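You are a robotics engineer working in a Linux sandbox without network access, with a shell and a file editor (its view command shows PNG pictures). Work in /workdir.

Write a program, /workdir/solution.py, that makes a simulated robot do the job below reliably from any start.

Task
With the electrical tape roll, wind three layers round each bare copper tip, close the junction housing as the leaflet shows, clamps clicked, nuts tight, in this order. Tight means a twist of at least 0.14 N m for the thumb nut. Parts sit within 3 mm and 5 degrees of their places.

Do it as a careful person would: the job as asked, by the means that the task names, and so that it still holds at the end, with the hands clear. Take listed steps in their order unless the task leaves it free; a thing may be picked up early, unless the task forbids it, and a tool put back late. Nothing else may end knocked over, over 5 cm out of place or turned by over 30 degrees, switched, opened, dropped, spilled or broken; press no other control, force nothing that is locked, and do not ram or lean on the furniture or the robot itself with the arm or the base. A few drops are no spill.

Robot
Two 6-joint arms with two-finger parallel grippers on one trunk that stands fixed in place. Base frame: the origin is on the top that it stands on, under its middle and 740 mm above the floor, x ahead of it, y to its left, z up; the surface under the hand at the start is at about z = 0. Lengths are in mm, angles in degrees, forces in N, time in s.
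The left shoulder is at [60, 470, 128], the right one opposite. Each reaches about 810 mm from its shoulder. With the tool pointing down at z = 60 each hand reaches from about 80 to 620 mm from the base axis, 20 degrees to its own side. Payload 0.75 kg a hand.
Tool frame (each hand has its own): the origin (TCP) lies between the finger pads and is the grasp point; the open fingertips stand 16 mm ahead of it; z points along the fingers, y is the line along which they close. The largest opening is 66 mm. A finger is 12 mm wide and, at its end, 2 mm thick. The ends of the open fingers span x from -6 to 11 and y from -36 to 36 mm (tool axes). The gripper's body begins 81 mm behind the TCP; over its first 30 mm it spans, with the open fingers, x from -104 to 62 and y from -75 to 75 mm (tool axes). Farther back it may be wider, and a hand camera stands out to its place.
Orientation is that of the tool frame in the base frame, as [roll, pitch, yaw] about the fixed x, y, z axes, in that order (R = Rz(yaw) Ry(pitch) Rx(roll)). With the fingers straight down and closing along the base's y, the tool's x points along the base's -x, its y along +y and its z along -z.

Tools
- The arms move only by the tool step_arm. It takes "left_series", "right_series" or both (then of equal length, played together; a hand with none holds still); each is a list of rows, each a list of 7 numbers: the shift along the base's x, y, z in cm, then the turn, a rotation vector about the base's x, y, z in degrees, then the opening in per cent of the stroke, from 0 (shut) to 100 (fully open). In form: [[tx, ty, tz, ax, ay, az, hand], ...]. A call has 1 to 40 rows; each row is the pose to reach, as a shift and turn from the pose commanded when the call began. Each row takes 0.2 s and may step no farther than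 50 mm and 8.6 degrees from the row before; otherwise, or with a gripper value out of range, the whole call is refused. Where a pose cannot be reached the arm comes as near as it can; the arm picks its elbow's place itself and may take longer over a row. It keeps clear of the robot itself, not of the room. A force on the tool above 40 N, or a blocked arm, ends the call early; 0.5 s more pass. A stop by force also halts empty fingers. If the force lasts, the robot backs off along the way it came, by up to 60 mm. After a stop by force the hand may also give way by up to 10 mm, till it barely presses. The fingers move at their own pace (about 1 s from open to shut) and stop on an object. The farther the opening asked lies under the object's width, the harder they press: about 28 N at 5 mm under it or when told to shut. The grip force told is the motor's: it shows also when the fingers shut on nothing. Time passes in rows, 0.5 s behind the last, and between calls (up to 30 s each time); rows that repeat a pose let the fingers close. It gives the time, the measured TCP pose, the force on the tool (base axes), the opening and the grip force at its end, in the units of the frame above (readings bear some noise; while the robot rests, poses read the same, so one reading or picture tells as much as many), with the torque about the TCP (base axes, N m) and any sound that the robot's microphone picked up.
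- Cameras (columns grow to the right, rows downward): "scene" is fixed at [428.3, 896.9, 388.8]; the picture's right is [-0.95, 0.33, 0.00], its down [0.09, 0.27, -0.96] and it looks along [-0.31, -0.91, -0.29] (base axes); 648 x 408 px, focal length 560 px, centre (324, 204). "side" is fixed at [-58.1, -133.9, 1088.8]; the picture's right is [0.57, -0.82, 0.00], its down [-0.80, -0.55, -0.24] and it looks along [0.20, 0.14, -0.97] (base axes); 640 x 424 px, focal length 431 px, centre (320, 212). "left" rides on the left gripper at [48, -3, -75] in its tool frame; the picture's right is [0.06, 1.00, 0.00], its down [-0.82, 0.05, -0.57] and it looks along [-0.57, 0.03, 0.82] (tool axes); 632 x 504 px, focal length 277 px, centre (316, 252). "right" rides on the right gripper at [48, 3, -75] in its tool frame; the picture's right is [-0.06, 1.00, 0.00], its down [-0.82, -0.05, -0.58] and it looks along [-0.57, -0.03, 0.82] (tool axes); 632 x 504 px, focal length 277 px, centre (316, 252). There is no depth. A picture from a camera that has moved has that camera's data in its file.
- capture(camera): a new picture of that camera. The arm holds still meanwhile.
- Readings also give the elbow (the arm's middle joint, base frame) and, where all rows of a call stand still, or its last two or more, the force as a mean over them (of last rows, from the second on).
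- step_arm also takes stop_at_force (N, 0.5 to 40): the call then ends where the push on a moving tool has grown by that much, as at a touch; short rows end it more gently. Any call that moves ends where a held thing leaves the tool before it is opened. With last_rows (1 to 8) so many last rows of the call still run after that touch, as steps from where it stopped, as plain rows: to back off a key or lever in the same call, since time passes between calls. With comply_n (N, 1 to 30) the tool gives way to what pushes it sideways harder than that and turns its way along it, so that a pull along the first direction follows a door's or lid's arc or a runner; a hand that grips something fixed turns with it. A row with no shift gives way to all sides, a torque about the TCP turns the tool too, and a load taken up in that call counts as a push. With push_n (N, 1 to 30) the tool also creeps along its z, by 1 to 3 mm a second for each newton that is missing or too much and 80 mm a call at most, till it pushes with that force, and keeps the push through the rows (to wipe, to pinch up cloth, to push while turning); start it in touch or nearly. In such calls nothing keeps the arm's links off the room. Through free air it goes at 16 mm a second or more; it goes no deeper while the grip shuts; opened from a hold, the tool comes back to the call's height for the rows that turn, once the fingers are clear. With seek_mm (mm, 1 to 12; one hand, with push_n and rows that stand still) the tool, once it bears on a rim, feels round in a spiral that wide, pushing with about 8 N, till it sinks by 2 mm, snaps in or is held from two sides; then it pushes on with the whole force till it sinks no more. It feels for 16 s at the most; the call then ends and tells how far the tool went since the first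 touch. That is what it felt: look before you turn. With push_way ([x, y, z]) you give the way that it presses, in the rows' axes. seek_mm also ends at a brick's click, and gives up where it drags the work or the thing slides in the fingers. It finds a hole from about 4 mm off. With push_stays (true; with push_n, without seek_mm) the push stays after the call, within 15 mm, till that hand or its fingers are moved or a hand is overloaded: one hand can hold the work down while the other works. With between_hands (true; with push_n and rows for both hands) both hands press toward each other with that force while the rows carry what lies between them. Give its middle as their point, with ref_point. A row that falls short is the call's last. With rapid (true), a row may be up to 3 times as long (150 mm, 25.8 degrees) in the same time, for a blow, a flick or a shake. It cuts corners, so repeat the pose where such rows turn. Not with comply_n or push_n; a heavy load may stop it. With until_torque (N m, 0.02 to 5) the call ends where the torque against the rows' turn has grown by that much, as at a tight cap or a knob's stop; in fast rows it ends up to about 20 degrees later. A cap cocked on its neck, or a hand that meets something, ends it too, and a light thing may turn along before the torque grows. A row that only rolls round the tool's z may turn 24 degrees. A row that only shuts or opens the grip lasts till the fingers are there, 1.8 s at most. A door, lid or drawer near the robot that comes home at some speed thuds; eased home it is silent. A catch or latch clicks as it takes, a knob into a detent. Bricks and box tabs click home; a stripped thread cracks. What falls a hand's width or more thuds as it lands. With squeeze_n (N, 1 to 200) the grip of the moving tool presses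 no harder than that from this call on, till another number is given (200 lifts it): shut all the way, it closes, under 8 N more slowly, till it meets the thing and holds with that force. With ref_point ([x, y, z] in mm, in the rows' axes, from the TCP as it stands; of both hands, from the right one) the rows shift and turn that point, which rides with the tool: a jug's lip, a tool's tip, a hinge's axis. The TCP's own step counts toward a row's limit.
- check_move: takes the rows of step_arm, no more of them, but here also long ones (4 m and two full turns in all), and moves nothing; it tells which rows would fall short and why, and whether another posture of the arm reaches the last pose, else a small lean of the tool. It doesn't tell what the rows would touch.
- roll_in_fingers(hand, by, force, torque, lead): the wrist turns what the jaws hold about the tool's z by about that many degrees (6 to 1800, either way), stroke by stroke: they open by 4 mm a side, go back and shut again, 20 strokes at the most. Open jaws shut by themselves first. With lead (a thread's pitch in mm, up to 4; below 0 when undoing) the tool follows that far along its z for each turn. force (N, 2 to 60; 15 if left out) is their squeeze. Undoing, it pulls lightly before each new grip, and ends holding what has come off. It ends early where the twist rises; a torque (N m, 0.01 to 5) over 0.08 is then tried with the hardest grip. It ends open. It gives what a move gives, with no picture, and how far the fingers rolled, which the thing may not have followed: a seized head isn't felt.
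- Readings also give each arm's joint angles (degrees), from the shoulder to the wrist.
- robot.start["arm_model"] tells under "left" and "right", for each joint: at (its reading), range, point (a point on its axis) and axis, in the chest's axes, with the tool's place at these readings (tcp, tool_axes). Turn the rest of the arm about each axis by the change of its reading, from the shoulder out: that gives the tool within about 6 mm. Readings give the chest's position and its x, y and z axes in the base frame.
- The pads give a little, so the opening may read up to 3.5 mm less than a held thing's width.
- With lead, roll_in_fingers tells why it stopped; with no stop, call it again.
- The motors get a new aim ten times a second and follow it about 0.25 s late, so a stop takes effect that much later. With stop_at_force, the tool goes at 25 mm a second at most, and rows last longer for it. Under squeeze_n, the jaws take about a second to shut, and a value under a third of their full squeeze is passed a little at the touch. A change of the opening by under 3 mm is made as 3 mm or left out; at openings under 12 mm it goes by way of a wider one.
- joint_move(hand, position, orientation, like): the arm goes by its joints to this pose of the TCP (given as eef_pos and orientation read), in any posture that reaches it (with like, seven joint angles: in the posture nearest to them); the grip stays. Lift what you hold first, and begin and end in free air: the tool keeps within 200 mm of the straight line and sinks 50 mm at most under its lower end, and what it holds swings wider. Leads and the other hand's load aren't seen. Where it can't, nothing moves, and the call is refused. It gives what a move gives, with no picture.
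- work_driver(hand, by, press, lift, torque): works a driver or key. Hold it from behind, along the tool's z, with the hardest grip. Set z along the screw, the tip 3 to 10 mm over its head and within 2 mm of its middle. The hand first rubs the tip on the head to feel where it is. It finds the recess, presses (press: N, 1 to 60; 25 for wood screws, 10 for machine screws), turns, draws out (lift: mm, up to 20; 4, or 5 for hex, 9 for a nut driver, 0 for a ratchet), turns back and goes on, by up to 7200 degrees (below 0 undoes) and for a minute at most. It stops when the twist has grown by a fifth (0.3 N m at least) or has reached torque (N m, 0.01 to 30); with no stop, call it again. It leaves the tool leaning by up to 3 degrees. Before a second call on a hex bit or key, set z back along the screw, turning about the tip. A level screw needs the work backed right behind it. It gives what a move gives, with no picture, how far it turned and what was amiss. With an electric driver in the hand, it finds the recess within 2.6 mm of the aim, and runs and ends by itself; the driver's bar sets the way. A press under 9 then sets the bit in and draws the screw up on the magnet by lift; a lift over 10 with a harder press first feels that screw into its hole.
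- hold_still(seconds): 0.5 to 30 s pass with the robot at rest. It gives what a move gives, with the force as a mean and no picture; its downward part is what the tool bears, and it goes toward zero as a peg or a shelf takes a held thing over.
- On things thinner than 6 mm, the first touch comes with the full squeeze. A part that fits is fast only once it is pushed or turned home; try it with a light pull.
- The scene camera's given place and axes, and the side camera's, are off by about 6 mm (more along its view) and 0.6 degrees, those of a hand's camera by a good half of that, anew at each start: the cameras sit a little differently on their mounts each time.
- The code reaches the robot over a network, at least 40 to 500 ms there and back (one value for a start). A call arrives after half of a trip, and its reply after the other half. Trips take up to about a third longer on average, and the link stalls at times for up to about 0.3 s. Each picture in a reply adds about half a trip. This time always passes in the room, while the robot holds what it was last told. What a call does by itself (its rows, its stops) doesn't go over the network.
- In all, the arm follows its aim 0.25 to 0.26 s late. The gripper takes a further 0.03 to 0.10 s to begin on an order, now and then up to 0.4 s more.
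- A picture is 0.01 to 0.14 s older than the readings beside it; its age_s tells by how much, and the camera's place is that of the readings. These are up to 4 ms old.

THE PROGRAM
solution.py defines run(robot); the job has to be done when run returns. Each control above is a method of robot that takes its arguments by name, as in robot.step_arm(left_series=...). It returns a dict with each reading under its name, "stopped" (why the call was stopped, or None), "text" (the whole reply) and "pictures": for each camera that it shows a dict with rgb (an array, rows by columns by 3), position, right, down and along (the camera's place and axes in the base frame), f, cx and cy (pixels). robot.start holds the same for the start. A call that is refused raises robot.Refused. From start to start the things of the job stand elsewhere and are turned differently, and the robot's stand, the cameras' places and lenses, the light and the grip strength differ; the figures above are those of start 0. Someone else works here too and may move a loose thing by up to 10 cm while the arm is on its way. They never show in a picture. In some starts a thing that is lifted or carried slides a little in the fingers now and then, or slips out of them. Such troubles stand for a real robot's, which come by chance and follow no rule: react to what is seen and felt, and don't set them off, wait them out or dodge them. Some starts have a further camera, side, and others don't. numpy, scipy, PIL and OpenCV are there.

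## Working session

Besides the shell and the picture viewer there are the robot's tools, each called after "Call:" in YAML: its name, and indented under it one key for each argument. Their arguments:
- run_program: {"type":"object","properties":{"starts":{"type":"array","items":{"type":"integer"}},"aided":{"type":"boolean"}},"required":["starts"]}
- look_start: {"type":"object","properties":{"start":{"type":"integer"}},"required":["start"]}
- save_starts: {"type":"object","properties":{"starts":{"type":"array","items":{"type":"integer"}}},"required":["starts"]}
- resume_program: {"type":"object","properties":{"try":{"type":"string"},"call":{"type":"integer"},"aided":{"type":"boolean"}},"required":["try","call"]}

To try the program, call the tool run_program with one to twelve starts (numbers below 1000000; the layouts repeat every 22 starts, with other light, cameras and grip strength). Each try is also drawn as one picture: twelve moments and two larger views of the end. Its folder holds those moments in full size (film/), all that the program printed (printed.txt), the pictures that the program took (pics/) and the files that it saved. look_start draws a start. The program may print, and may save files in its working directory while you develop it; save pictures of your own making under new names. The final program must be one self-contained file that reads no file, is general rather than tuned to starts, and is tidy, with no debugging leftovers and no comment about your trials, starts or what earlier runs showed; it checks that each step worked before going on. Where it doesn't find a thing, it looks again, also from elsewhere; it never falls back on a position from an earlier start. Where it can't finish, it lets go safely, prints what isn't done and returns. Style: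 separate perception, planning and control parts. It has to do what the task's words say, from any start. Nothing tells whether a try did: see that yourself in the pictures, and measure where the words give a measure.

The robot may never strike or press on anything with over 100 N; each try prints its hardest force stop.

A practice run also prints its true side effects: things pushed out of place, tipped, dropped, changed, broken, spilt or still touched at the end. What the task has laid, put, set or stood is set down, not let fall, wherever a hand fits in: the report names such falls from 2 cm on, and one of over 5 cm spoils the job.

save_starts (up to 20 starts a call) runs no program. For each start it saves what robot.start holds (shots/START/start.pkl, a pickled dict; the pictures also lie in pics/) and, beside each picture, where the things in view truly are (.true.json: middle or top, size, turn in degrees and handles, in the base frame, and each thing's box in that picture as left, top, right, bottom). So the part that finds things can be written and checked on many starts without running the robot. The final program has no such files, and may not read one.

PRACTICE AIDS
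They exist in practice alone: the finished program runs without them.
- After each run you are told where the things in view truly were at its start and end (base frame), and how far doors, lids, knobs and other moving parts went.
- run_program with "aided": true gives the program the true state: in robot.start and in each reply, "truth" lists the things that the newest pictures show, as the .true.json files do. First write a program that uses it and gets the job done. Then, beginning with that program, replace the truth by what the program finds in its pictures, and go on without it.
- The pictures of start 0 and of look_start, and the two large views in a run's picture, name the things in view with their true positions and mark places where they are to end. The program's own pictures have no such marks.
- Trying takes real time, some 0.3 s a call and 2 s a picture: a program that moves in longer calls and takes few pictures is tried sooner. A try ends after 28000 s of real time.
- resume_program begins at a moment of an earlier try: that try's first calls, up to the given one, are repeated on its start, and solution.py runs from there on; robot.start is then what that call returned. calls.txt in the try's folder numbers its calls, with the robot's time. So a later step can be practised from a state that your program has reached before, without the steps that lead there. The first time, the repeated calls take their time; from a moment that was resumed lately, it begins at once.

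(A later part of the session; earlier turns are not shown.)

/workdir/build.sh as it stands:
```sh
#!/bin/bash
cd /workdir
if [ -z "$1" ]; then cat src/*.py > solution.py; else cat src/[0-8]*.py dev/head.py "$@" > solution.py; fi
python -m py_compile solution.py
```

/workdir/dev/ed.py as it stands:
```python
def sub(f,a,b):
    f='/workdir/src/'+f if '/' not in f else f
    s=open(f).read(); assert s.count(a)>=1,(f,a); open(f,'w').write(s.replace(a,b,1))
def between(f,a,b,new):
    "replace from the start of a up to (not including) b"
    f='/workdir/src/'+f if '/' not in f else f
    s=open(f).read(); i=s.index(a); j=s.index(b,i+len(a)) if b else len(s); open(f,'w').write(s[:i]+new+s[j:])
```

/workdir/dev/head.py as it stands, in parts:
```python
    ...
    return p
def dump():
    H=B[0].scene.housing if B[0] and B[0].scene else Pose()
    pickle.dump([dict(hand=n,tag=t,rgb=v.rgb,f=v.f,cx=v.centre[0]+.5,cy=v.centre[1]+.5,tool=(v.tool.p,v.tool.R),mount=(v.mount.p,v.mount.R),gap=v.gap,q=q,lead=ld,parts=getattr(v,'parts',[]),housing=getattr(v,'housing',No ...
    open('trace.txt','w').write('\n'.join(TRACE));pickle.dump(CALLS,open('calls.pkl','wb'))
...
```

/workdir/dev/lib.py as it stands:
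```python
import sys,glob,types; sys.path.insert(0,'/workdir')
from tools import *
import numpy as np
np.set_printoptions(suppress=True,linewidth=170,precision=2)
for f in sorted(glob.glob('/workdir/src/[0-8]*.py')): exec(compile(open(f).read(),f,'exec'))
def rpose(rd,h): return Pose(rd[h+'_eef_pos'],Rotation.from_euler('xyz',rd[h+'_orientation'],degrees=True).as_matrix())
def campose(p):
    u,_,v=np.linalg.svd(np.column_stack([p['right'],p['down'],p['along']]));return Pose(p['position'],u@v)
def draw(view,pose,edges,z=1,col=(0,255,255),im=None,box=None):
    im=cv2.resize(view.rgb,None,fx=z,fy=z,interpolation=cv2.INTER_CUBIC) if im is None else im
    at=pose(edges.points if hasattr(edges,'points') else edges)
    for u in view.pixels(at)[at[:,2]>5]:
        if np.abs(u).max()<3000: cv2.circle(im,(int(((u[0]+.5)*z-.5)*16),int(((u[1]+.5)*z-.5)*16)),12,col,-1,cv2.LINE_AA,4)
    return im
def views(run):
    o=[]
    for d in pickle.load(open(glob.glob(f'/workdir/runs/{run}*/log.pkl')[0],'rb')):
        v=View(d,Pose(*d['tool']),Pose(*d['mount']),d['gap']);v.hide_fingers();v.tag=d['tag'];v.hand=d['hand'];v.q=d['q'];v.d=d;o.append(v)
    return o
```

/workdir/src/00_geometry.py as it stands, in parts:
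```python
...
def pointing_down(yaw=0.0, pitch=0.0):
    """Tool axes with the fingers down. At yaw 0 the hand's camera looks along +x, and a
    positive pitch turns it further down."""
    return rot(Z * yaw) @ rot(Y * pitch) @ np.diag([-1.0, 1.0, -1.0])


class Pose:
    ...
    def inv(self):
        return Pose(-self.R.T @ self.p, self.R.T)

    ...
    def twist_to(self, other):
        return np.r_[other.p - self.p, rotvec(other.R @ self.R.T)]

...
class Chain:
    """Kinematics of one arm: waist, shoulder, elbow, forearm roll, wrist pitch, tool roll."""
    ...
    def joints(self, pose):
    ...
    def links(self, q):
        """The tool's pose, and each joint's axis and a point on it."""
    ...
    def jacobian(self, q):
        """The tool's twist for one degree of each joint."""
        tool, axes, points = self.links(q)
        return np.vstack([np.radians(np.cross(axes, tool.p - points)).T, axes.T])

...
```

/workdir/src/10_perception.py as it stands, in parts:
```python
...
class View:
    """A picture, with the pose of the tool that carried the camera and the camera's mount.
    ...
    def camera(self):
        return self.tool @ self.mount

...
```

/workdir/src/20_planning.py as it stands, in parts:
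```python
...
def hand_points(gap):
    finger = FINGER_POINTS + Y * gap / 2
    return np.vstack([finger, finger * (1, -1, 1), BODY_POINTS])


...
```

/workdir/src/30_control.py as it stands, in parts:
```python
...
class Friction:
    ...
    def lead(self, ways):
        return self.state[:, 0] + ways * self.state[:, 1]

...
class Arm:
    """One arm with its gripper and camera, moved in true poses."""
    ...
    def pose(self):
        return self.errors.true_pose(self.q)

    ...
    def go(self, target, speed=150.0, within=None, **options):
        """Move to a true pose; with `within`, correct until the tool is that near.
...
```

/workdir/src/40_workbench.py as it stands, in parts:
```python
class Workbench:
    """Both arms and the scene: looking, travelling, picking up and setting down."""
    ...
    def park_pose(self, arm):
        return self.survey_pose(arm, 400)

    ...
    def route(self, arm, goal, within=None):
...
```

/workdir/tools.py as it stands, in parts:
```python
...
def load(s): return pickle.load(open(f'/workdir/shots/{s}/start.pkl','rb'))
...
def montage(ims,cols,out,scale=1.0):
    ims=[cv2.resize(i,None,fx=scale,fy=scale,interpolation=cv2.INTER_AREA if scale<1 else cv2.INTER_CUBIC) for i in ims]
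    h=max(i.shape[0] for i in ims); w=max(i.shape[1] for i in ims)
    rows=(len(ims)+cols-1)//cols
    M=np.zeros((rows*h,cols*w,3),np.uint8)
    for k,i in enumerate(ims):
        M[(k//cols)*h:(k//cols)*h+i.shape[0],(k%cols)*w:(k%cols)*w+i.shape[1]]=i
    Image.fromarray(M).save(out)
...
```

View /workdir/runs/009_start25/film.png

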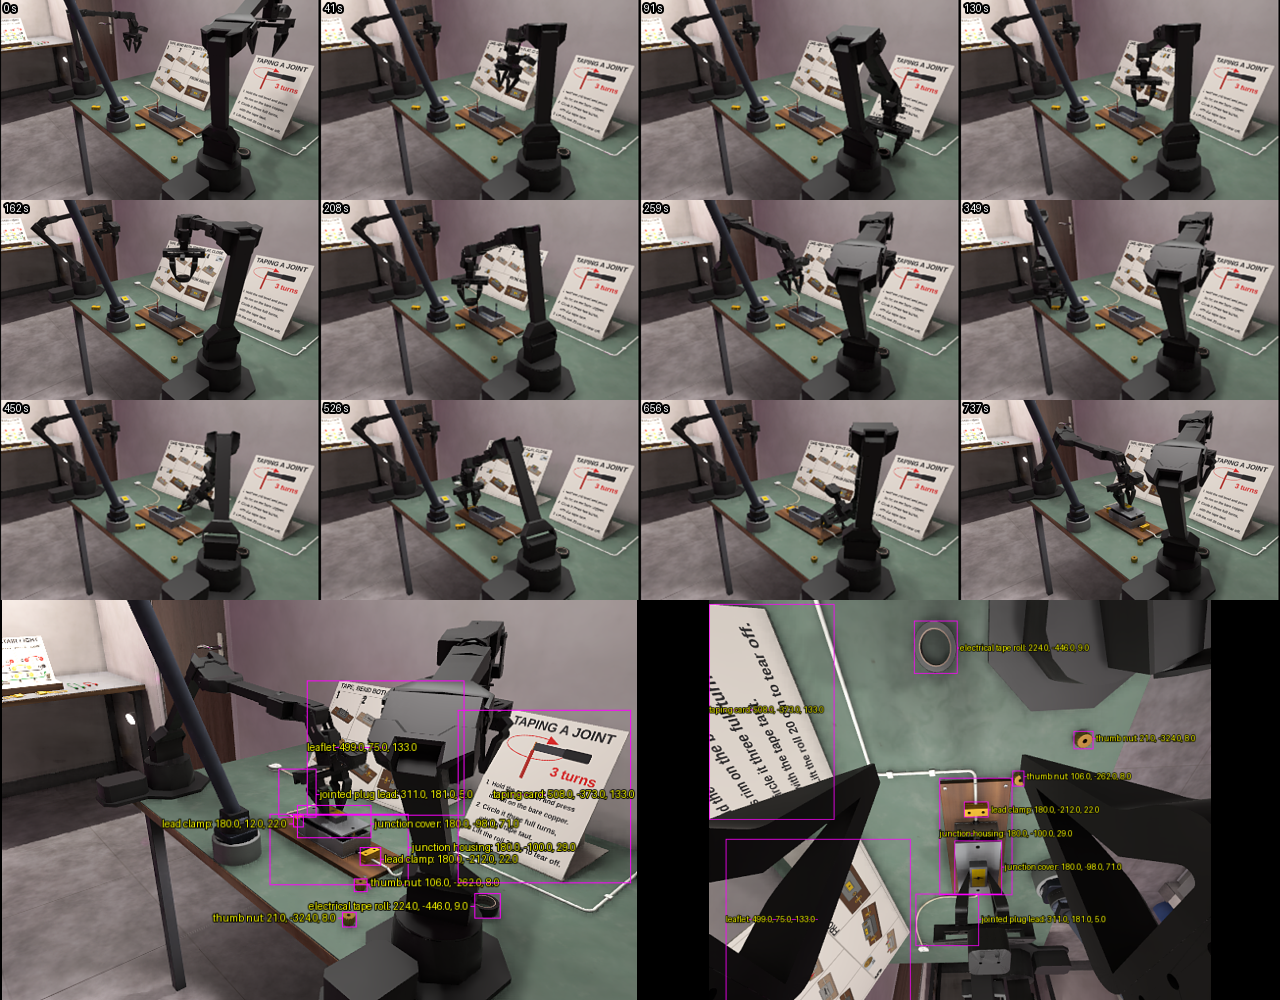

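```bash
cd /workdir && tail -22 runs/009_start25/trace.txt | cut -c1-200; tail -12 runs/009_start25/calls.txt | cut -c1-250; cat > /tmp/a.py <<'E'
exec(open('/workdir/dev/lib.py').read())
C=pickle.load(open('runs/009_start25/calls.pkl','rb'))
ch={'left':Chain(1),'right':Chain(-1)}
for c in C[-8:]+[c for c in C if 420<c[1]<440]: print(c[0][0],c[1],c[2].round(1),ch[c[0]].pose(c[2]).p.round(1),ch[c[0]].links(c[2])[2][3].round(),c[3],c[5])
V=views('009')
for h in ch:
    T=[];L=[]
    for v in V:
        if v.hand!=h: continue
        c=[c for c in C if c[0]==h and np.allclose(c[2],v.q,atol=1e-6)][-1]
        J=ch[h].jacobian(v.q);tau=np.degrees(J[:3].T@c[3])/1000+J[3:].T@c[4]
        T.append(tau);L.append(v.d['lead'])
    T,L=np.array(T),np.array(L)
    for i in range(6):
        p=np.polyfit(L[:,i],T[:,i],1);print(h,i,p,np.std(T[:,i]-np.polyval(p,L[:,i])).round(3),L[:,i].std().round(2))
E
python3 /tmp/a.py
```

```text
#95 r after [ 174.6 -220.    74. ] t 672.2
[([180.0, -212.0, 22.0], 0, -90.0, [12.0, 32.0], None), ([180.0, 12.0, 22.0], 0, -90.0, [12.0, 32.0], None)]
#96 r sight_housing [ 179.4 -208.6   68.2] t 678.5
   housing [-0.27 -0.43 -0.46  0.04  0.02  0.05] 0.90 71
press z -2: [0.2 1.  1.3 0.2 0.1 0.2] [ 178.9 -207.9   49.4] F [-1.5 -1.   9.4] M [-0.22  0.03 -0.02] gap 0.0
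press z -5: [ 0.2  1.   1.3  0.5 -0.   0.2] [ 178.9 -207.9   49.4] F [-1.  -2.1 19.6] M [-0.38  0.08  0.  ] gap 0.0
press z -8: [ 0.2  1.   1.3  0.5 -0.   0.2] [ 178.9 -207.9   49.4] F [-2.2 -7.7 33.5] M [-0.65  0.14 -0.02] gap 0.0
#97 r pressed [ 178.3 -208.2   88.6] t 690.5
[([180.0, -212.0, 22.0], 0, -90.0, [12.0, 32.0], None), ([180.0, 12.0, 22.0], 0, -90.0, [12.0, 32.0], None)]
plan cover [165.1 211.3   9.9] -> 10.1 left direct [ 179.6 -100.4   57.6] 30 [-0.1 -0.2 -1. ] [-0.  -0.3 -1. ] 0.0s
#98 l sight_housing [ 178.  -101.5   86.5] t 701.2
   housing [-0.12  0.85 -0.09 -0.24 -0.19  0.01] 0.90 250
plan cover [165.1 211.3   9.9] -> 10.1 left direct [ 179.6 -100.4   57.6] 30 [-0.1 -0.2 -1. ] [-0.  -0.3 -1. ] 0.0s
#99 l track [163.2 210.4  65.5] t 708.1
   fit cover  [-0.1 -1.4  0.9  0.1  0.4  0. ] 0.99 113
#100 l track [164.7 209.2  50. ] t 712.6
   fit cover  [-0.3 -0.1  0.4  0.1  0.1  0.1] 0.99 108
#101 l look_at_held [164.7 208.1  50.3] t 723.7
   fit cover held [-0.1  0.1  0.3 -0.   0.2 -0. ] 0.86 78
#102 l look_at_held [ 178.9 -104.2  105.3] t 730.9
   fit cover held [ 0.1  0.3 -0.  -0.1 -0.1  0.2] 0.92 82
   housing [0. 0. 0. 0. 0. 0.] 0.00 0
482 723.7 s step_arm
483 723.7 s capture
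484 725.5 s step_arm
485 729.9 s step_arm
486 730.9 s step_arm
487 730.9 s capture
488 732.4 s step_arm
489 733.3 s step_arm
490 734.3 s step_arm
491 735.3 s step_arm
492 736.4 s step_arm
493 737.4 s step_arm
l 729.9 [-76.8  50.4  45.4  -2.7  71.1  17. ] [183.4 -96.2  98.8] [182. -50. 293.] [-3.1 10.5 -2.2] 30.8
l 730.9 [-77.1  50.4  44.6  -2.6  71.3  16.8] [181.8 -99.3 103.1] [180. -51. 297.] [-1.   5.2 -3.5] 30.8
l 732.4 [-76.9  50.7  46.7  -2.7  69.1  17.1] [183.1 -97.6  88.4] [181. -50. 282.] [-0.1 -1.5  1.7] 30.8
l 733.3 [-76.9  50.6  47.   -2.7  68.8  17.2] [182.8 -97.5  87.9] [181. -50. 282.] [ 0.8 -3.3  0.3] 30.8
l 734.3 [-77.   50.8  47.1  -2.8  68.8  17.2] [182.1 -97.4  85.6] [181. -51. 280.] [-1.8  8.3 -0.9] 30.8
l 735.3 [-77.   50.9  46.9  -2.9  69.1  17.5] [181.7 -97.   85.5] [181. -51. 280.] [-1.   5.4 -3.6] 30.8
l 736.4 [-77.   50.9  46.8  -2.6  68.4  17.3] [183.1 -99.5  87.1] [180. -51. 281.] [ 1.4 -6.5 -0.8] 30.8
l 737.4 [-77.   50.8  47.4  -2.6  68.7  17.3] [182.4 -96.5  84.2] [180. -50. 278.] [ 1.4 -9.2 -0.3] 30.8
r 420.4 [  40.7   50.5   69.1   49.5   83.3 -123.1] [305.5 -60.1  50.7] [ 437. -146.  174.] [-2.9 -1.1  1.6] 53.4
r 421.6 [  40.7   50.7   69.1   49.5   83.  -122.6] [306.3 -59.5  48.7] [ 437. -146.  172.] [-1.5 -1.9  1.3] 53.4
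r 422.5 [  40.7   50.8   69.    49.5   83.1 -122.6] [306.  -59.6  48.3] [ 437. -146.  172.] [ 0.2 -0.3  1.8] 53.4
r 424.0 [  40.7   52.6   69.2   49.8   82.1 -124.4] [305.7 -59.4  32.9] [ 438. -145.  156.] [1.7 1.3 1.2] 53.4
r 425.0 [  40.6   52.8   69.    49.8   82.6 -124.4] [306.  -60.3  32.6] [ 439. -146.  155.] [-5.5 -3.7  1. ] 53.4
r 425.9 [  40.6   52.9   69.2   49.9   82.2 -124.2] [305.4 -60.1  30.6] [ 438. -146.  153.] [-0.2 -0.5  0.9] 53.4
r 426.9 [  40.6   52.9   68.9   49.8   82.4 -124.3] [306.1 -59.5  32.1] [ 439. -145.  154.] [-2.2 -2.3 -0.7] 53.4
r 427.9 [  40.6   52.8   69.2   49.9   82.2 -124.3] [305.4 -60.   31. ] [ 438. -146.  153.] [ 3.3  3.  -0.3] 53.4
r 428.8 [  40.6   52.9   69.    49.9   82.5 -124.3] [305.6 -59.8  32.2] [ 439. -145.  154.] [-3.7 -2.5  0.2] 53.4
r 430.4 [  40.7   53.5   69.1   49.9   81.8 -124.7] [305.4 -59.5  25.6] [ 438. -145.  148.] [-0.4  0.9  3. ] 53.4
r 432.2 [  40.7   53.5   69.1   49.8   81.9 -124.6] [305.4 -59.7  25.7] [ 438. -145.  148.] [ 0.2 -0.5  0.3] 39.4
r 433.8 [  40.7   51.5   68.6   49.3   84.  -122.1] [304.7 -61.2  45.6] [ 438. -145.  168.] [ 0.3  0.2 -3.2] 39.4
left 0 [-0.27 -0.01] 0.252 0.31
left 1 [0.2 0.5] 0.827 0.73
left 2 [-2.04 -1.36] 1.173 0.67
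left 3 [-0.03  0.02] 0.151 0.34
left 4 [ 0.31 -0.06] 1.148 0.59
left 5 [-0.06  0.01] 0.041 0.36
right 0 [-0.61  0.12] 0.32 0.49
right 1 [-0.59 -0.43] 1.071 0.75
right 2 [-2.18 -0.58] 0.994 0.59
right 3 [-0.06 -0.02] 0.245 0.53
right 4 [0.23 0.03] 0.961 0.47
right 5 [-0.03 -0.  ] 0.059 0.71
```

```bash
cd /workdir && cat dev/fric.py | head -30; sed -n '/^clock/,/^chest/p' runs/003_start0/printed.txt | head -0; python3 - <<'E'
exec(open('/workdir/dev/lib.py').read())
r=load(0);print(r['arm_model']['left'] if isinstance(r['arm_model']['left'],dict) else r['arm_model']); print([k for k in r])
E
```

```text
import sys; sys.path.insert(0,'dev')
from geo import *
np.set_printoptions(suppress=True,linewidth=170)
L1,L2,L3=305.94,300.,199.7
def Ry(a): return rv([0,a,0])
def Rz(a): return rv([0,0,a])
def ik(S,p,R):
    w=p-L3*R[:,2]-S;t=np.degrees(np.arctan2(w[1],w[0]));r=np.hypot(w[0],w[1]);d=np.linalg.norm(w)
    b=np.degrees(np.arccos(np.clip((d*d-L1*L1-L2*L2)/(2*L1*L2),-1,1)));a=np.degrees(np.arctan2(r,w[2])-np.arctan2(L2*np.sin(np.radians(b)),L1+L2*np.cos(np.radians(b))))
    M=(Rz(t)@Ry(a+b)).T@R
    return np.r_[t,a,b,Rot.from_matrix(M).as_euler('ZYZ',degrees=True)]
def fk(S,q):
    A=Rz(q[0]);B=A@Ry(q[1]);C=B@Ry(q[2]);D=C@Rz(q[3]);E=D@Ry(q[4]);R=E@Rz(q[5])
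    e=S+L1*B[:,2];w=e+L2*C[:,2];p=w+L3*R[:,2]
    ax=np.array([[0,0,1],A[:,1],A[:,1],C[:,2],D[:,1],R[:,2]]);pt=np.array([S,S,e,w,w,w])
    return p,R,ax,pt
def jac(S,q):
    p,R,ax,pt=fk(S,q);return np.vstack([np.cross(ax,p-pt).T*np.pi/180,ax.T])
def grav(S,q):
    p,R,ax,pt=fk(S,q);com=[((pt[1]+pt[2])/2,.8,1),((pt[2]+pt[3])/2,.75,2),(pt[3]+R[:,2]*80,.9,5)]
    return np.array([sum(np.dot(ax[i],np.cross(c-pt[i],[0,0,-9.81*m])) for c,m,l in com if l>=i) for i in range(6)])/1000
if __name__=='__main__':
 for s in(0,4,9):
  MV,hy,am=pickle.load(open(f'runs/005_start{s}/mv.pkl','rb'))
  for hand,sg in(('left',1),('right',-1)):
    S=np.array([60,470*sg,128.]);prev=None;A=[];y=[];W=[];TT=[]
    for m in MV:
        if isinstance(m,str) or m[0]!=hand: continue
        h,p,R,rd=m;pm=np.array(rd[h+'_eef_pos']);Rm=Rot.from_euler('xyz',rd[h+'_orientation'],degrees=True).as_matrix()
        q=ik(S,pm,Rm);qc=ik(S,p,R);J=jac(S,q);Ji=np.linalg.inv(J);g=grav(S,q)
{'at': [36.83, -5.9, 0.01, 77.95, 0.0, 109.16, 36.66], 'range': [[-175.0, 175.0], [-104.0, 70.0], [0.0, 0.0], [2.0, 178.0], [-175.0, 175.0], [-105.0, 126.0], [-175.0, 175.0]], 'point': [[60.0, 470.0, -48.0], [60.0, 470.0, 0.0], [60.0, 470.0, 0.0], [82.7, 453.0, 304.6], [235.0, 338.9, 366.2], [311.2, 281.9, 397.0], [309.4, 283.2, 292.3]], 'axis': [[0.0, 0.0, -1.0], [0.5995, 0.8004, 0.0], [0.0, 0.0, 0.0], [0.5995, 0.8004, 0.0], [-0.7614, 0.5703, -0.3081], [0.5995, 0.8004, 0.0001], [0.0169, -0.0127, 0.9998]], 'slides': [False, False, False, False, False, False, False], 'tcp': [307.9, 284.4, 197.3], 'tool_axes': [[-0.9999, 0.0021, 0.0161], [0.0023, 0.9999, 0.0127], [-0.0161, 0.0127, -0.9998]]}
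['stopped', 'text', 'clock', 'left_eef_pos', 'left_orientation', 'left_ft_force', 'left_moment', 'left_finger_gap', 'left_grip_force', 'left_joint angles', 'left_elbow', 'right_eef_pos', 'right_orientation', 'right_ft_force', 'right_moment', 'right_finger_gap', 'right_grip_force', 'right_joint angles', 'right_elbow', 'chest position', 'chest axes', 'pictures', 'arm_model']
```

```bash
cd /workdir && cat > /tmp/e.py <<'E'
exec(open('/workdir/dev/ed.py').read())
sub('/workdir/dev/head.py',"def dump():","""_send=Arm.send
SENDS=[]
def send(self,aims,**o):
    q0=self.q.copy();a0=self.chain.joints(self.aim)
    try: return _send(self,aims,**o)
    finally: SENDS.append((self.name,self.reply['clock'],q0,a0,np.array([self.chain.joints(a) for a in aims]),self.q.copy(),self.force,self.moment,self.reply[self.name+'_joint angles']))
Arm.send=send
def dump():
    pickle.dump(SENDS,open('sends.pkl','wb'))""")
E
python3 /tmp/e.py
cat > dev/x5.py <<'E'
def experiment(robot):
    b=B[0]=Workbench(robot)
    for arm in b.arms: b.route(arm,b.park_pose(arm))
    for arm,p in((b.arms[0],Pose((180,-100,140),pointing_down(-90,-15))),(b.arms[1],Pose((180,-150,140),pointing_down(45)))):
        arm.go(p);q=arm.chain.joints(arm.aim);c=arm.q+arm.friction.lead(0)
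        seq=[0]+list(np.arange(1,13)*.1)+list(1.2-np.arange(1,25)*.1)+[0,.5,1,1.5,2.5,4,3,2.5,2,1,0,-2,-1,-.6,-.3,0,-.6,-.9,-1.2]
        for d in seq: arm.send([arm.chain.pose(c+d*np.array([1,1,-1,1,1,1]))]*2)
        b.route(arm,b.park_pose(arm))
    arm=b.arms[0];arm.send([Pose((200,-100,250),arm.aim.R)]);arm.send([Pose((200,-190,250),arm.aim.R)]);print(arm.reply['text'][:600],arm.reply['stopped']);arm.send([Pose((200,0,250),arm.aim.R)]*3);print(arm.reading.p)
E
./build.sh dev/x5.py
```

```text
(no output)
```

Call:
run_program:
  starts: [25,0]

```text
start 25: the program ran to its end; ended at 139 s after 121 calls; force stops 0; side effects: none; picture: runs/010_start25/film.png
truly, at the start (base frame, mm): electrical tape roll middle [224.0, -450.0, 9.0], turned 155.0 degrees; junction housing middle [180.0, -100.0, 29.0], turned -90.0 degrees; junction cover middle [164.0, 210.0, 10.0], turned -105.0 degrees; lead clamp middle [64.0, -67.0, 8.0], turned -116.0 degrees; thumb nut middle [21.0, -324.0, 8.0], turned 26.0 degrees; lead clamp middle [6.0, 224.0, 8.0], turned -138.0 degrees; thumb nut middle [106.0, -262.0, 8.0], turned -177.0 degrees; dead lead plug middle [361.0, 390.0, 8.0], turned -175.0 degrees; taping card middle [508.0, -373.0, 133.0], turned -92.0 degrees; jointed plug lead middle [311.0, 181.0, 5.0]; blue twisted joint middle [194.0, -145.0, 62.0], turned to 0.0 degrees (shut 0.0, open 90.0); leaflet middle [481.0, 80.0, 133.0], turned -90.0 degrees
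truly, at the end (base frame, mm): electrical tape roll middle [224.0, -450.0, 9.0], turned 155.0 degrees; junction housing middle [180.0, -100.0, 29.0], turned -90.0 degrees; junction cover middle [164.0, 210.0, 10.0], turned -105.0 degrees; lead clamp middle [64.0, -67.0, 8.0], turned -116.0 degrees; thumb nut middle [21.0, -324.0, 8.0], turned 26.0 degrees; lead clamp middle [6.0, 224.0, 8.0], turned -138.0 degrees; thumb nut middle [106.0, -262.0, 8.0], turned -177.0 degrees; jointed plug lead middle [311.0, 181.0, 5.0]; red twisted joint middle [166.0, -55.0, 62.0], turned to 0.0 degrees (shut 0.0, open 90.0); blue twisted joint middle [194.0, -145.0, 62.0], turned to 0.0 degrees (shut 0.0, open 90.0); leaflet middle [481.0, 80.0, 133.0], turned -90.0 degrees; taping card middle [508.0, -373.0, 133.0], turned -92.0 degrees; dead lead plug middle [361.0, 390.0, 8.0], turned -175.0 degrees
truly, parts that move: blue twisted joint turns from 0 (shut) to 90 (open) degrees: 0 at the start, 0 to 0 on the way, 0 at the end; red twisted joint turns from 0 (shut) to 90 (open) degrees: 0 at the start, 0 to 0 on the way, 0 at the end
clock: 136.6
left_eef_pos: [203.0, -26.5, 241.2]
left_orientation: [178.0, -0.8, 90.1]
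left_ft_force: [-0.1, 4.1, -1.1]
left_moment: [0.04, 0.08, -0.07]
left_finger_gap: 65.9
left_grip_force: 0.0
left_joint angles: [74.8, 44.3, 0.0, 18.0, -2.4, 118.0, -16.3]
left_elbow: [126.0, 226.9, 301.0]
left hand out of reach, approached as far as the arm can: row 1 (row 1: the arm is stretched; short by 44.0 mm and 0.0 degrees)
right_eef_pos: [197.6, -401.2, 251.3]
right_orientation: [-179.5, -0.1, -90.3]
right_ft_force: [-0.5, 0.8, -3.7]
right_moment: [0.02, -0.05, -0.08]
right_finger_gap: 65.9
right_gr None
[201.6 159.7 244.5]

start 0: the program ran to its end; ended at 156 s after 121 calls; force stops 0; side effects: none; picture: runs/010_start0/film.png
truly, at the start (base frame, mm): electrical tape roll middle [120.0, -220.0, 9.0], turned 107.0 degrees; junction housing middle [180.0, 0.0, 29.0], turned -90.0 degrees; junction cover middle [213.0, 310.0, 10.0], turned -105.0 degrees; lead clamp middle [79.0, 167.0, 8.0], turned 93.0 degrees; thumb nut middle [306.0, 19.0, 8.0], turned -46.0 degrees; lead clamp middle [93.0, 289.0, 8.0], turned 99.0 degrees; thumb nut middle [56.0, -273.0, 8.0], turned -149.0 degrees; blue twisted joint middle [194.0, -45.0, 62.0], turned to 0.0 degrees (shut 0.0, open 90.0); red twisted joint middle [166.0, 45.0, 62.0], turned to 0.0 degrees (shut 0.0, open 90.0); leaflet middle [497.0, 123.0, 133.0], turned -90.0 degrees; jointed plug lead middle [310.0, 281.0, 5.0]; taping card middle [526.0, -235.0, 133.0], turned -88.0 degrees; dead lead plug middle [361.0, 490.0, 8.0], turned -175.0 degrees
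truly, at the end (base frame, mm): electrical tape roll middle [120.0, -220.0, 9.0], turned 107.0 degrees; junction housing middle [180.0, 0.0, 29.0], turned -90.0 degrees; junction cover middle [213.0, 310.0, 10.0], turned -105.0 degrees; lead clamp middle [79.0, 167.0, 8.0], turned 93.0 degrees; thumb nut middle [306.0, 19.0, 8.0], turned -46.0 degrees; lead clamp middle [93.0, 289.0, 8.0], turned 99.0 degrees; thumb nut middle [56.0, -273.0, 8.0], turned -149.0 degrees; red twisted joint middle [166.0, 45.0, 62.0], turned to 0.0 degrees (shut 0.0, open 90.0); blue twisted joint middle [194.0, -45.0, 62.0], turned to 0.0 degrees (shut 0.0, open 90.0); jointed plug lead middle [310.0, 281.0, 5.0]; leaflet middle [497.0, 123.0, 133.0], turned -90.0 degrees; taping card middle [526.0, -235.0, 133.0], turned -88.0 degrees; dead lead plug middle [361.0, 490.0, 8.0], turned -175.0 degrees
truly, parts that move: blue twisted joint turns from 0 (shut) to 90 (open) degrees: 0 at the start, 0 to 0 on the way, 0 at the end; red twisted joint turns from 0 (shut) to 90 (open) degrees: 0 at the start, 0 to 0 on the way, 0 at the end
clock: 153.7
left_eef_pos: [203.5, -30.4, 238.3]
left_orientation: [178.0, -0.4, 89.8]
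left_ft_force: [-0.8, 5.5, -0.9]
left_moment: [-0.04, 0.0, -0.07]
left_finger_gap: 66.1
left_grip_force: 0.0
left_joint angles: [74.8, 46.0, 0.0, 15.3, -2.4, 118.6, -16.6]
left_elbow: [127.1, 222.1, 294.0]
left hand out of reach, approached as far as the arm can: row 1 (row 1: the arm is stretched; short by 46.0 mm and 0.0 degrees)
right_eef_pos: [197.8, -400.8, 253.3]
right_orientation: [-179.7, 0.4, -90.0]
right_ft_force: [0.1, 1.1, -3.7]
right_moment: [0.0, -0.06, -0.06]
right_finger_gap: 66.1
right_grip_ None
[200.2 156.7 240.3]
```

```bash
cd /workdir && cat > /tmp/a.py <<'E'
exec(open('/workdir/dev/lib.py').read())
np.set_printoptions(precision=2,linewidth=200)
for run,h in(('010_start25','left'),('010_start0','right')):
    S=[s for s in pickle.load(open(f'runs/{run}/sends.pkl','rb')) if s[0]==h and len(s[4])==2 and np.allclose(s[4][0],s[4][1])]
    q0=S[0][2];a0=S[0][4][-1];ch=Chain(1 if h=='left' else -1)
    print(run,h,q0,'lead0',a0-q0)
    for k,s in enumerate(S):
        if h=='right' and k<37 and k%2: continue
        J=ch.jacobian(s[5]);tau=np.degrees(J[:3].T@s[6])/1000+J[3:].T@s[7]
        print('%5.1f'%(s[4][-1]-a0)[0],' '.join('%5.2f'%x for x in (s[5]-q0)*[1,1,-1,1,1,1]),' |',' '.join('%5.2f'%x for x in tau[:3]) if k%4==0 else '')
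E
python3 /tmp/a.py
```

```text
010_start25 left [-77.07  50.61  39.31  -3.67  76.75  13.13] lead0 [-0.03 -0.95 -0.6   0.21 -0.16 -0.06]
  0.0 -0.03  0.04  0.13  0.15  0.27 -0.07  |  0.45  1.25  2.66
  0.1 -0.02  0.13  0.27  0.18  0.52  0.03  | 
  0.2  0.05  0.26  0.40  0.16  0.51  0.10  | 
  0.3  0.08  0.40  0.41  0.60  0.49  0.04  | 
  0.4  0.11  0.39  0.35  0.57  0.45  0.17  | -0.20  0.15  0.75
  0.5  0.26  0.49  0.53  0.63  0.51  0.30  | 
  0.6  0.43  0.58  0.58  0.62  0.58  0.47  | 
  0.7  0.41  0.77  0.85  0.72  1.04  0.43  | 
  0.8  0.59  0.80  0.88  0.78  1.03  0.59  |  0.20  0.97  2.06
  0.9  0.59  0.83  0.91  1.11  1.17  0.62  | 
  1.0  0.81  0.78  0.69  1.06  0.99  0.85  | 
  1.1  0.91  0.83  0.80  1.09  0.84  0.93  | 
  1.2  0.94  1.21  1.29  1.23  1.55  0.94  |  0.00  1.53  3.08
  1.1  0.96  1.19  1.24  1.20  1.52  1.06  | 
  1.0  0.97  1.20  1.26  1.20  1.53  1.07  | 
  0.9  0.95  1.24  1.33  1.10  1.06  0.97  | 
  0.8  0.95  1.24  1.33  1.10  1.06  0.97  | -0.09 -0.28 -0.75
  0.7  0.87  1.29  1.41  1.15  1.19  0.88  | 
  0.6  0.74  1.20  0.82  1.09  0.39  0.79  | 
  0.5  0.73  1.19  0.81  1.02  0.40  0.69  | 
  0.4  0.70  1.22  0.87  0.75  0.92  0.62  |  0.08  1.10  1.79
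  0.3  0.53  1.31  1.01  0.73  1.08  0.37  | 
  0.2  0.50  1.15  0.80  0.65  0.22  0.35  | 
  0.1  0.33  1.28  1.10  0.59  0.40  0.19  | 
  0.0  0.07  1.27  1.06  0.64  0.37 -0.07  |  0.38  0.09 -1.02
 -0.1  0.06  1.21  0.58  0.29  0.13 -0.07  | 
 -0.2  0.09  1.25  0.65  0.23  0.37 -0.04  | 
 -0.3 -0.08  1.17  0.49  0.19 -0.01 -0.19  | 
 -0.4 -0.35  1.14  0.55  0.23 -0.03 -0.46  |  0.11 -0.59 -2.72
 -0.5 -0.32  1.02  0.36 -0.18 -0.12 -0.43  | 
 -0.6 -0.32  1.03  0.45 -0.22 -0.23 -0.42  | 
 -0.7 -0.39  1.07  0.52 -0.20 -0.21 -0.49  | 
 -0.8 -0.62  1.05  0.52 -0.25 -0.19 -0.71  |  0.21 -0.36 -2.08
 -0.9 -0.67  0.80  0.10 -0.21 -0.67 -0.75  | 
 -1.0 -0.75  0.78  0.06 -0.57 -0.62 -0.83  | 
 -1.1 -0.95  0.79  0.13 -0.58 -0.46 -1.13  | 
 -1.2 -0.98  0.55 -0.01 -0.63 -0.66 -1.15  |  0.39 -0.66 -2.94
  0.0 -0.17  0.67  0.09  0.29 -0.03 -0.30  | 
  0.5  0.35  0.80  0.92  0.55  0.92  0.11  | 
  1.0  0.94  0.94  0.87  1.07  1.02  0.78  | 
  1.5  1.23  1.42  1.28  1.84  1.47  1.11  |  0.38  1.49  3.18
  2.5  2.51  2.51  2.49  2.52  2.84  2.36  | 
  4.0  4.09  4.01  3.98  4.00  3.87  3.93  | 
  3.0  3.07  4.05  4.13  3.57  3.44  3.06  | 
  2.5  2.68  3.98  3.62  3.05  2.74  2.65  |  0.66 -0.39 -2.21
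  2.0  2.31  3.76  3.05  2.38  2.18  2.11  | 
  1.0  1.07  2.94  2.51  1.64  1.54  1.01  | 
  0.0  0.02  1.88  1.38  0.50  0.51  0.13  | 
 -2.0 -1.95  0.04 -0.17 -1.51 -0.96 -1.68  |  0.49 -0.65 -2.68
 -1.0 -1.11 -0.00 -0.46 -0.83 -0.93 -1.42  | 
 -0.6 -0.71  0.13 -0.20 -0.60 -0.01 -0.54  | 
 -0.3 -0.49  0.04 -0.37 -0.32 -0.24 -0.18  | 
  0.0 -0.16  0.04 -0.10  0.21  0.02  0.09  | -0.68  1.80  3.01
 -0.6 -0.29  0.16 -0.07 -0.27 -0.68 -0.10  | 
 -0.9 -0.69  0.15 -0.08 -0.43 -0.44 -0.45  | 
 -1.2 -0.93  0.10 -0.69 -0.81 -1.15 -0.65  | 
010_start0 right [69.43 10.92 97.38  0.6  71.99 24.35] lead0 [ 0.3  -0.37 -0.31 -0.36 -0.27  0.29]
  0.0  0.01 -0.04 -0.07  0.01 -0.25  0.00  |  0.14 -0.13 -1.18
  0.2  0.02 -0.07 -0.10  0.01 -0.26  0.11  | 
  0.4  0.34 -0.04 -0.03 -0.06  0.36  0.46  | -0.34  0.56  1.51
  0.6  0.46 -0.02 -0.07  0.46  0.40  0.62  | 
  0.8  0.69  0.08 -0.08  0.41  0.43  0.67  | -0.25  0.21  1.44
  1.0  0.92  0.52  0.27  0.78  0.82  0.99  | 
  1.2  0.96  0.55  0.29  0.83  0.68  0.92  | -0.10  0.21  1.44
  1.0  0.95  0.58  0.30  0.83  0.66  0.91  | 
  0.8  0.99  0.60  0.37  0.79  0.62  0.96  | -0.09 -0.15  0.28
  0.6  1.00  0.60  0.37  0.37  0.49  0.99  | 
  0.4  0.95  0.60  0.37  0.37  0.49  0.94  |  0.14  0.31 -0.13
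  0.2  0.77  0.64  0.40  0.03  0.52  0.76  | 
  0.0  0.53  0.40  0.16  0.09 -0.06  0.40  |  0.02  0.07 -1.77
 -0.2  0.39  0.22 -0.00 -0.29 -0.09  0.28  | 
 -0.4  0.02  0.07 -0.16 -0.29 -0.10 -0.09  |  0.14  0.08 -1.41
 -0.6  0.05 -0.35 -0.54 -0.73 -0.75 -0.02  | 
 -0.8 -0.30 -0.50 -0.62 -0.68 -0.81 -0.29  |  0.53 -0.32 -1.96
 -1.0 -0.42 -0.67 -0.74 -1.04 -1.05 -0.29  | 
 -1.2 -0.56 -0.87 -0.92 -1.41 -1.10 -0.41  | -0.06 -0.10 -1.75
  0.0 -0.09 -0.64 -0.68 -0.28 -0.14 -0.21  | 
  0.5  0.43 -0.07 -0.27  0.22  0.25  0.36  | 
  1.0  1.04  0.58  0.45  0.73  1.09  0.93  | 
  1.5  1.41  0.86  0.79  1.13  1.39  1.69  | -0.09  0.23  1.65
  2.5  2.54  1.66  1.36  2.10  2.02  2.56  | 
  4.0  4.07  3.11  2.91  3.65  3.54  4.22  | 
  3.0  3.49  3.19  2.96  3.10  3.14  3.27  | 
  2.5  3.02  2.99  2.77  2.50  2.56  2.94  |  0.02 -0.34 -1.98
  2.0  2.64  2.42  2.15  2.06  1.95  2.57  | 
  1.0  1.70  1.22  1.15  0.80  0.99  1.87  | 
  0.0  0.57  0.35  0.19 -0.09 -0.13  0.30  | 
 -2.0 -1.47 -1.45 -1.47 -1.97 -1.61 -1.73  |  0.17  0.37 -1.37
 -1.0 -1.06 -1.50 -1.56 -1.52 -1.60 -0.87  | 
 -0.6 -0.61 -1.45 -1.57 -1.09 -0.97 -0.56  | 
 -0.3 -0.44 -0.93 -1.15 -0.60 -0.51 -0.36  | 
  0.0 -0.17 -0.68 -0.94 -0.14 -0.30 -0.03  | -0.24  0.63  1.90
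 -0.6 -0.20 -0.59 -0.86 -0.69 -0.75 -0.49  | 
 -0.9 -0.36 -0.59 -0.87 -1.06 -0.81 -0.53  | 
 -1.2 -0.47 -0.94 -1.15 -1.36 -1.39 -0.54  | 
```

```bash
cd /workdir && cat > /tmp/a.py <<'E'
exec(open('/workdir/dev/lib.py').read())
np.set_printoptions(precision=2,linewidth=200)
for run,h in(('010_start25','right'),):
    S=[s for s in pickle.load(open(f'runs/{run}/sends.pkl','rb')) if s[0]==h and len(s[4])==2 and np.allclose(s[4][0],s[4][1])]
    q0=S[0][2];a0=S[0][4][-1];ch=Chain(1 if h=='left' else -1)
    for k,s in enumerate(S[:37]):
        A=ch.pose(a0).twist_to(ch.pose(s[4][-1]));R=ch.pose(q0).twist_to(ch.pose(s[5]))
        f=lambda v:' '.join('%5.2f'%x for x in v)
        print(f(A),'|',f(R),'|',f((s[5]-q0)*[1,1,-1,1,1,1]),'|',s[8][5],'%.1f'%(s[1]-S[k-1][1]))
E
python3 /tmp/a.py
```

```text
 0.00  0.00  0.00  0.00  0.00  0.00 |  0.30  0.10 -0.40 -0.21 -0.07  0.00 |  0.04  0.17  0.12 -0.15  0.13  0.08 | 73.3 -53.2
-0.81  0.50 -0.10 -0.06  0.13 -0.03 | -1.00 -1.20 -0.50 -0.56  0.29 -0.10 |  0.05  0.16  0.08  0.06  0.55  0.13 | 73.8 1.0
-1.62  1.00 -0.19 -0.12  0.25 -0.05 | -1.00 -1.20 -0.50 -0.56  0.29 -0.10 |  0.05  0.16  0.08  0.06  0.55  0.13 | 73.8 0.9
-2.44  1.50 -0.29 -0.18  0.38 -0.08 | -1.00 -1.20 -0.50 -0.56  0.29 -0.10 |  0.05  0.16  0.08  0.06  0.55  0.13 | 73.8 1.0
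-3.26  1.99 -0.38 -0.24  0.51 -0.11 | -1.00 -1.20 -0.50 -0.56  0.29 -0.10 |  0.05  0.16  0.08  0.06  0.55  0.13 | 73.8 1.0
-4.07  2.49 -0.48 -0.30  0.63 -0.13 | -2.00 -0.60 -1.10 -0.99  0.71 -0.09 |  0.09  0.57  0.45  0.32  1.06  0.11 | 74.3 0.9
-4.89  2.98 -0.57 -0.36  0.76 -0.16 | -2.50 -0.40 -1.10 -0.99  0.71 -0.09 |  0.18  0.57  0.45  0.32  1.05  0.20 | 74.3 1.0
-5.71  3.47 -0.67 -0.42  0.89 -0.18 | -4.00  0.20 -1.60 -1.05  0.79 -0.49 |  0.42  0.66  0.46  0.39  1.05  0.81 | 74.3 0.9
-6.54  3.96 -0.76 -0.49  1.01 -0.21 | -3.90  0.90 -2.10 -1.12  0.86 -0.49 |  0.42  0.87  0.61  0.43  1.08  0.80 | 74.3 1.0
-7.36  4.45 -0.85 -0.55  1.14 -0.24 | -5.70  1.50 -2.10 -1.12  0.86 -0.49 |  0.73  0.86  0.59  0.44  1.07  1.11 | 74.3 1.0
-8.19  4.93 -0.95 -0.61  1.26 -0.26 | -6.60  2.80 -1.80 -0.91  1.21 -0.61 |  0.71  0.95  0.76  0.87  1.07  1.08 | 74.3 0.9
-9.02  5.42 -1.04 -0.68  1.39 -0.29 | -6.60  2.80 -1.70 -0.91  1.21 -0.61 |  0.71  0.94  0.77  0.87  1.09  1.08 | 74.3 1.0
-9.84  5.90 -1.13 -0.74  1.51 -0.31 | -7.40  3.20 -2.10 -1.33  1.64 -0.71 |  0.71  1.33  1.14  1.13  1.62  1.11 | 74.8 0.9
-9.02  5.42 -1.04 -0.68  1.39 -0.29 | -7.20  3.70 -2.10 -1.26  1.57 -0.71 |  0.73  1.36  1.19  1.09  1.54  1.14 | 74.7 1.0
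-8.19  4.93 -0.95 -0.61  1.26 -0.26 | -7.10  3.90 -2.40 -1.26  1.57 -0.71 |  0.72  1.42  1.20  1.09  1.49  1.14 | 74.6 0.9
-7.36  4.45 -0.85 -0.55  1.14 -0.24 | -7.10  3.90 -2.40 -1.26  1.57 -0.71 |  0.72  1.42  1.20  1.09  1.49  1.14 | 74.6 1.0
-6.54  3.96 -0.76 -0.49  1.01 -0.21 | -5.60  3.80 -2.20 -1.26  1.14 -0.60 |  0.72  1.40  1.23  0.67  1.39  1.14 | 74.6 1.0
-5.71  3.47 -0.67 -0.42  0.89 -0.18 | -5.60  4.70 -2.40 -1.05  1.07 -0.60 |  0.77  1.42  1.22  0.68  1.14  1.19 | 74.3 0.9
-4.89  2.98 -0.57 -0.36  0.76 -0.16 | -4.50  4.40 -2.30 -0.98  1.14 -0.60 |  0.53  1.41  1.22  0.76  1.12  0.93 | 74.3 1.0
-4.07  2.49 -0.48 -0.30  0.63 -0.13 | -3.40  4.00 -2.30 -0.98  0.71 -0.29 |  0.57  1.32  1.13  0.34  0.97  0.78 | 74.2 0.9
-3.26  1.99 -0.38 -0.24  0.51 -0.11 | -3.40  4.30 -3.30 -0.98  0.71 -0.29 |  0.59  1.43  1.06  0.34  0.79  0.79 | 74.0 1.0
-2.44  1.50 -0.29 -0.18  0.38 -0.08 | -2.20  3.90 -3.80 -0.84  0.71 -0.30 |  0.36  1.38  0.91  0.39  0.56  0.55 | 73.8 0.9
-1.62  1.00 -0.19 -0.12  0.25 -0.05 | -1.30  3.40 -3.70 -0.84  0.71 -0.30 |  0.19  1.35  0.89  0.38  0.57  0.38 | 73.8 1.0
-0.81  0.50 -0.10 -0.06  0.13 -0.03 | -0.40  3.00 -2.90 -0.92  0.36 -0.19 |  0.23  1.26  0.94  0.01  0.66  0.43 | 73.8 1.0
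 0.00  0.00  0.00  0.00  0.00  0.00 | -0.40  2.90 -3.20 -0.78  0.36 -0.19 |  0.20  1.18  0.78  0.06  0.45  0.38 | 73.7 0.9
 0.81 -0.50  0.10  0.06 -0.13  0.03 |  1.70  2.30 -3.20 -0.77  0.36 -0.29 | -0.16  1.21  0.82  0.06  0.46  0.13 | 73.7 1.0
 1.62 -1.01  0.19  0.12 -0.25  0.05 |  3.20  1.30 -2.90 -0.57 -0.28 -0.19 | -0.15  0.86  0.46 -0.49  0.03  0.19 | 73.2 0.9
 2.42 -1.51  0.29  0.18 -0.38  0.08 |  3.20  1.30 -3.00 -0.57 -0.28 -0.19 | -0.15  0.86  0.45 -0.49  0.01  0.19 | 73.2 1.0
 3.23 -2.02  0.39  0.23 -0.51  0.11 |  4.30  0.40 -2.80 -0.57 -0.28 -0.39 | -0.37  0.77  0.38 -0.49  0.03  0.17 | 73.1 0.9
 4.03 -2.53  0.48  0.29 -0.64  0.14 |  5.10  0.10 -2.10 -0.43 -0.28 -0.39 | -0.54  0.65  0.37 -0.44  0.01 -0.02 | 73.1 1.0
 4.83 -3.04  0.58  0.35 -0.77  0.16 |  6.20 -0.50 -2.50 -0.50 -0.63 -0.09 | -0.54  0.61  0.24 -0.81 -0.14 -0.20 | 73.1 0.9
 5.63 -3.56  0.68  0.40 -0.89  0.19 |  6.10 -0.90 -2.70 -0.50 -0.63  0.11 | -0.55  0.55  0.13 -0.82 -0.19 -0.41 | 73.1 1.2
 6.43 -4.07  0.78  0.46 -1.02  0.22 |  7.10 -2.10 -2.00 -0.43 -0.71  0.11 | -0.75  0.32 -0.01 -0.86 -0.19 -0.60 | 73.0 1.0
 7.22 -4.59  0.87  0.51 -1.15  0.25 |  7.50 -2.40 -2.10 -0.29 -0.71  0.11 | -0.86  0.22 -0.15 -0.81 -0.36 -0.73 | 72.9 0.9
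 8.02 -5.11  0.97  0.57 -1.28  0.28 |  9.30 -2.80 -2.30 -0.15 -1.27  0.21 | -0.89  0.07 -0.37 -1.30 -0.77 -0.70 | 72.4 1.0
 8.81 -5.63  1.07  0.62 -1.41  0.31 |  9.30 -2.80 -1.80 -0.00 -1.27  0.21 | -0.92 -0.04 -0.40 -1.25 -0.83 -0.75 | 72.4 0.9
 9.60 -6.15  1.17  0.68 -1.54  0.34 |  9.20 -3.20 -2.00 -0.00 -1.27  0.21 | -0.93 -0.10 -0.51 -1.25 -0.88 -0.76 | 72.4 1.0
```

```bash
cd /workdir && cat > /tmp/a.py <<'E'
exec(open('/workdir/dev/lib.py').read())
import json
R='runs/009_start25/'
j=json.load(open(R+'pics/000_scene.json'));print({k:j[k] for k in j if k!='rgb'})
C=pickle.load(open(R+'calls.pkl','rb'))
p=dict(load(3)['pictures']['scene']);
for k in('position','right','down','along','f','cx','cy'):
    if k in j:p[k]=j[k]
ims=[]
for fn,t in(('00_0s',0),('08_450s',450),('10_656s',656),('06_259s',259)):
    im=np.array(Image.open(R+'film/'+fn+'.png').convert('RGB'));print(im.shape)
    p['rgb']=im;v=View(p,Pose(),campose(p),66);o=cv2.resize((255*(im/255.)**.6).astype(np.uint8),None,fx=2.5,fy=2.5,interpolation=cv2.INTER_CUBIC)
    if t==0:
        for sl,col in((54,(255,0,0)),(60,(0,255,255)),(66,(255,255,0))):
            P=np.vstack([np.linspace((384.5,y,0),(384.5+265/np.tan(np.radians(sl)),y,265),20) for y in(-130,290)]);draw(v,v.camera.inv(),P,2.5,col,o)
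    else:
        for h,s in(('left',1),('right',-1)):
            c=min((c for c in C if c[0]==h),key=lambda c:abs(c[1]-t));T=Chain(s).pose(c[2]);draw(v,v.camera.inv(),T(hand_points(c[5])),2.5,(0,255,255),o)
    ims.append(o[100:750,500:1400] if t!=259 else o[50:700,200:1100])
montage(ims,2,'pics/a.png')
E
python3 /tmp/a.py
```

```text
{'position': [-443.4, -816.9, 510.7], 'right': [0.7815, -0.6239, 0.0], 'down': [-0.2392, -0.2996, -0.9236], 'along': [0.5762, 0.7218, -0.3834], 'f': 506.7, 'cx': 324.0, 'cy': 204.0, 'age_s': 0.1}
(400, 640, 3)
(400, 640, 3)
(400, 640, 3)
(400, 640, 3)
```

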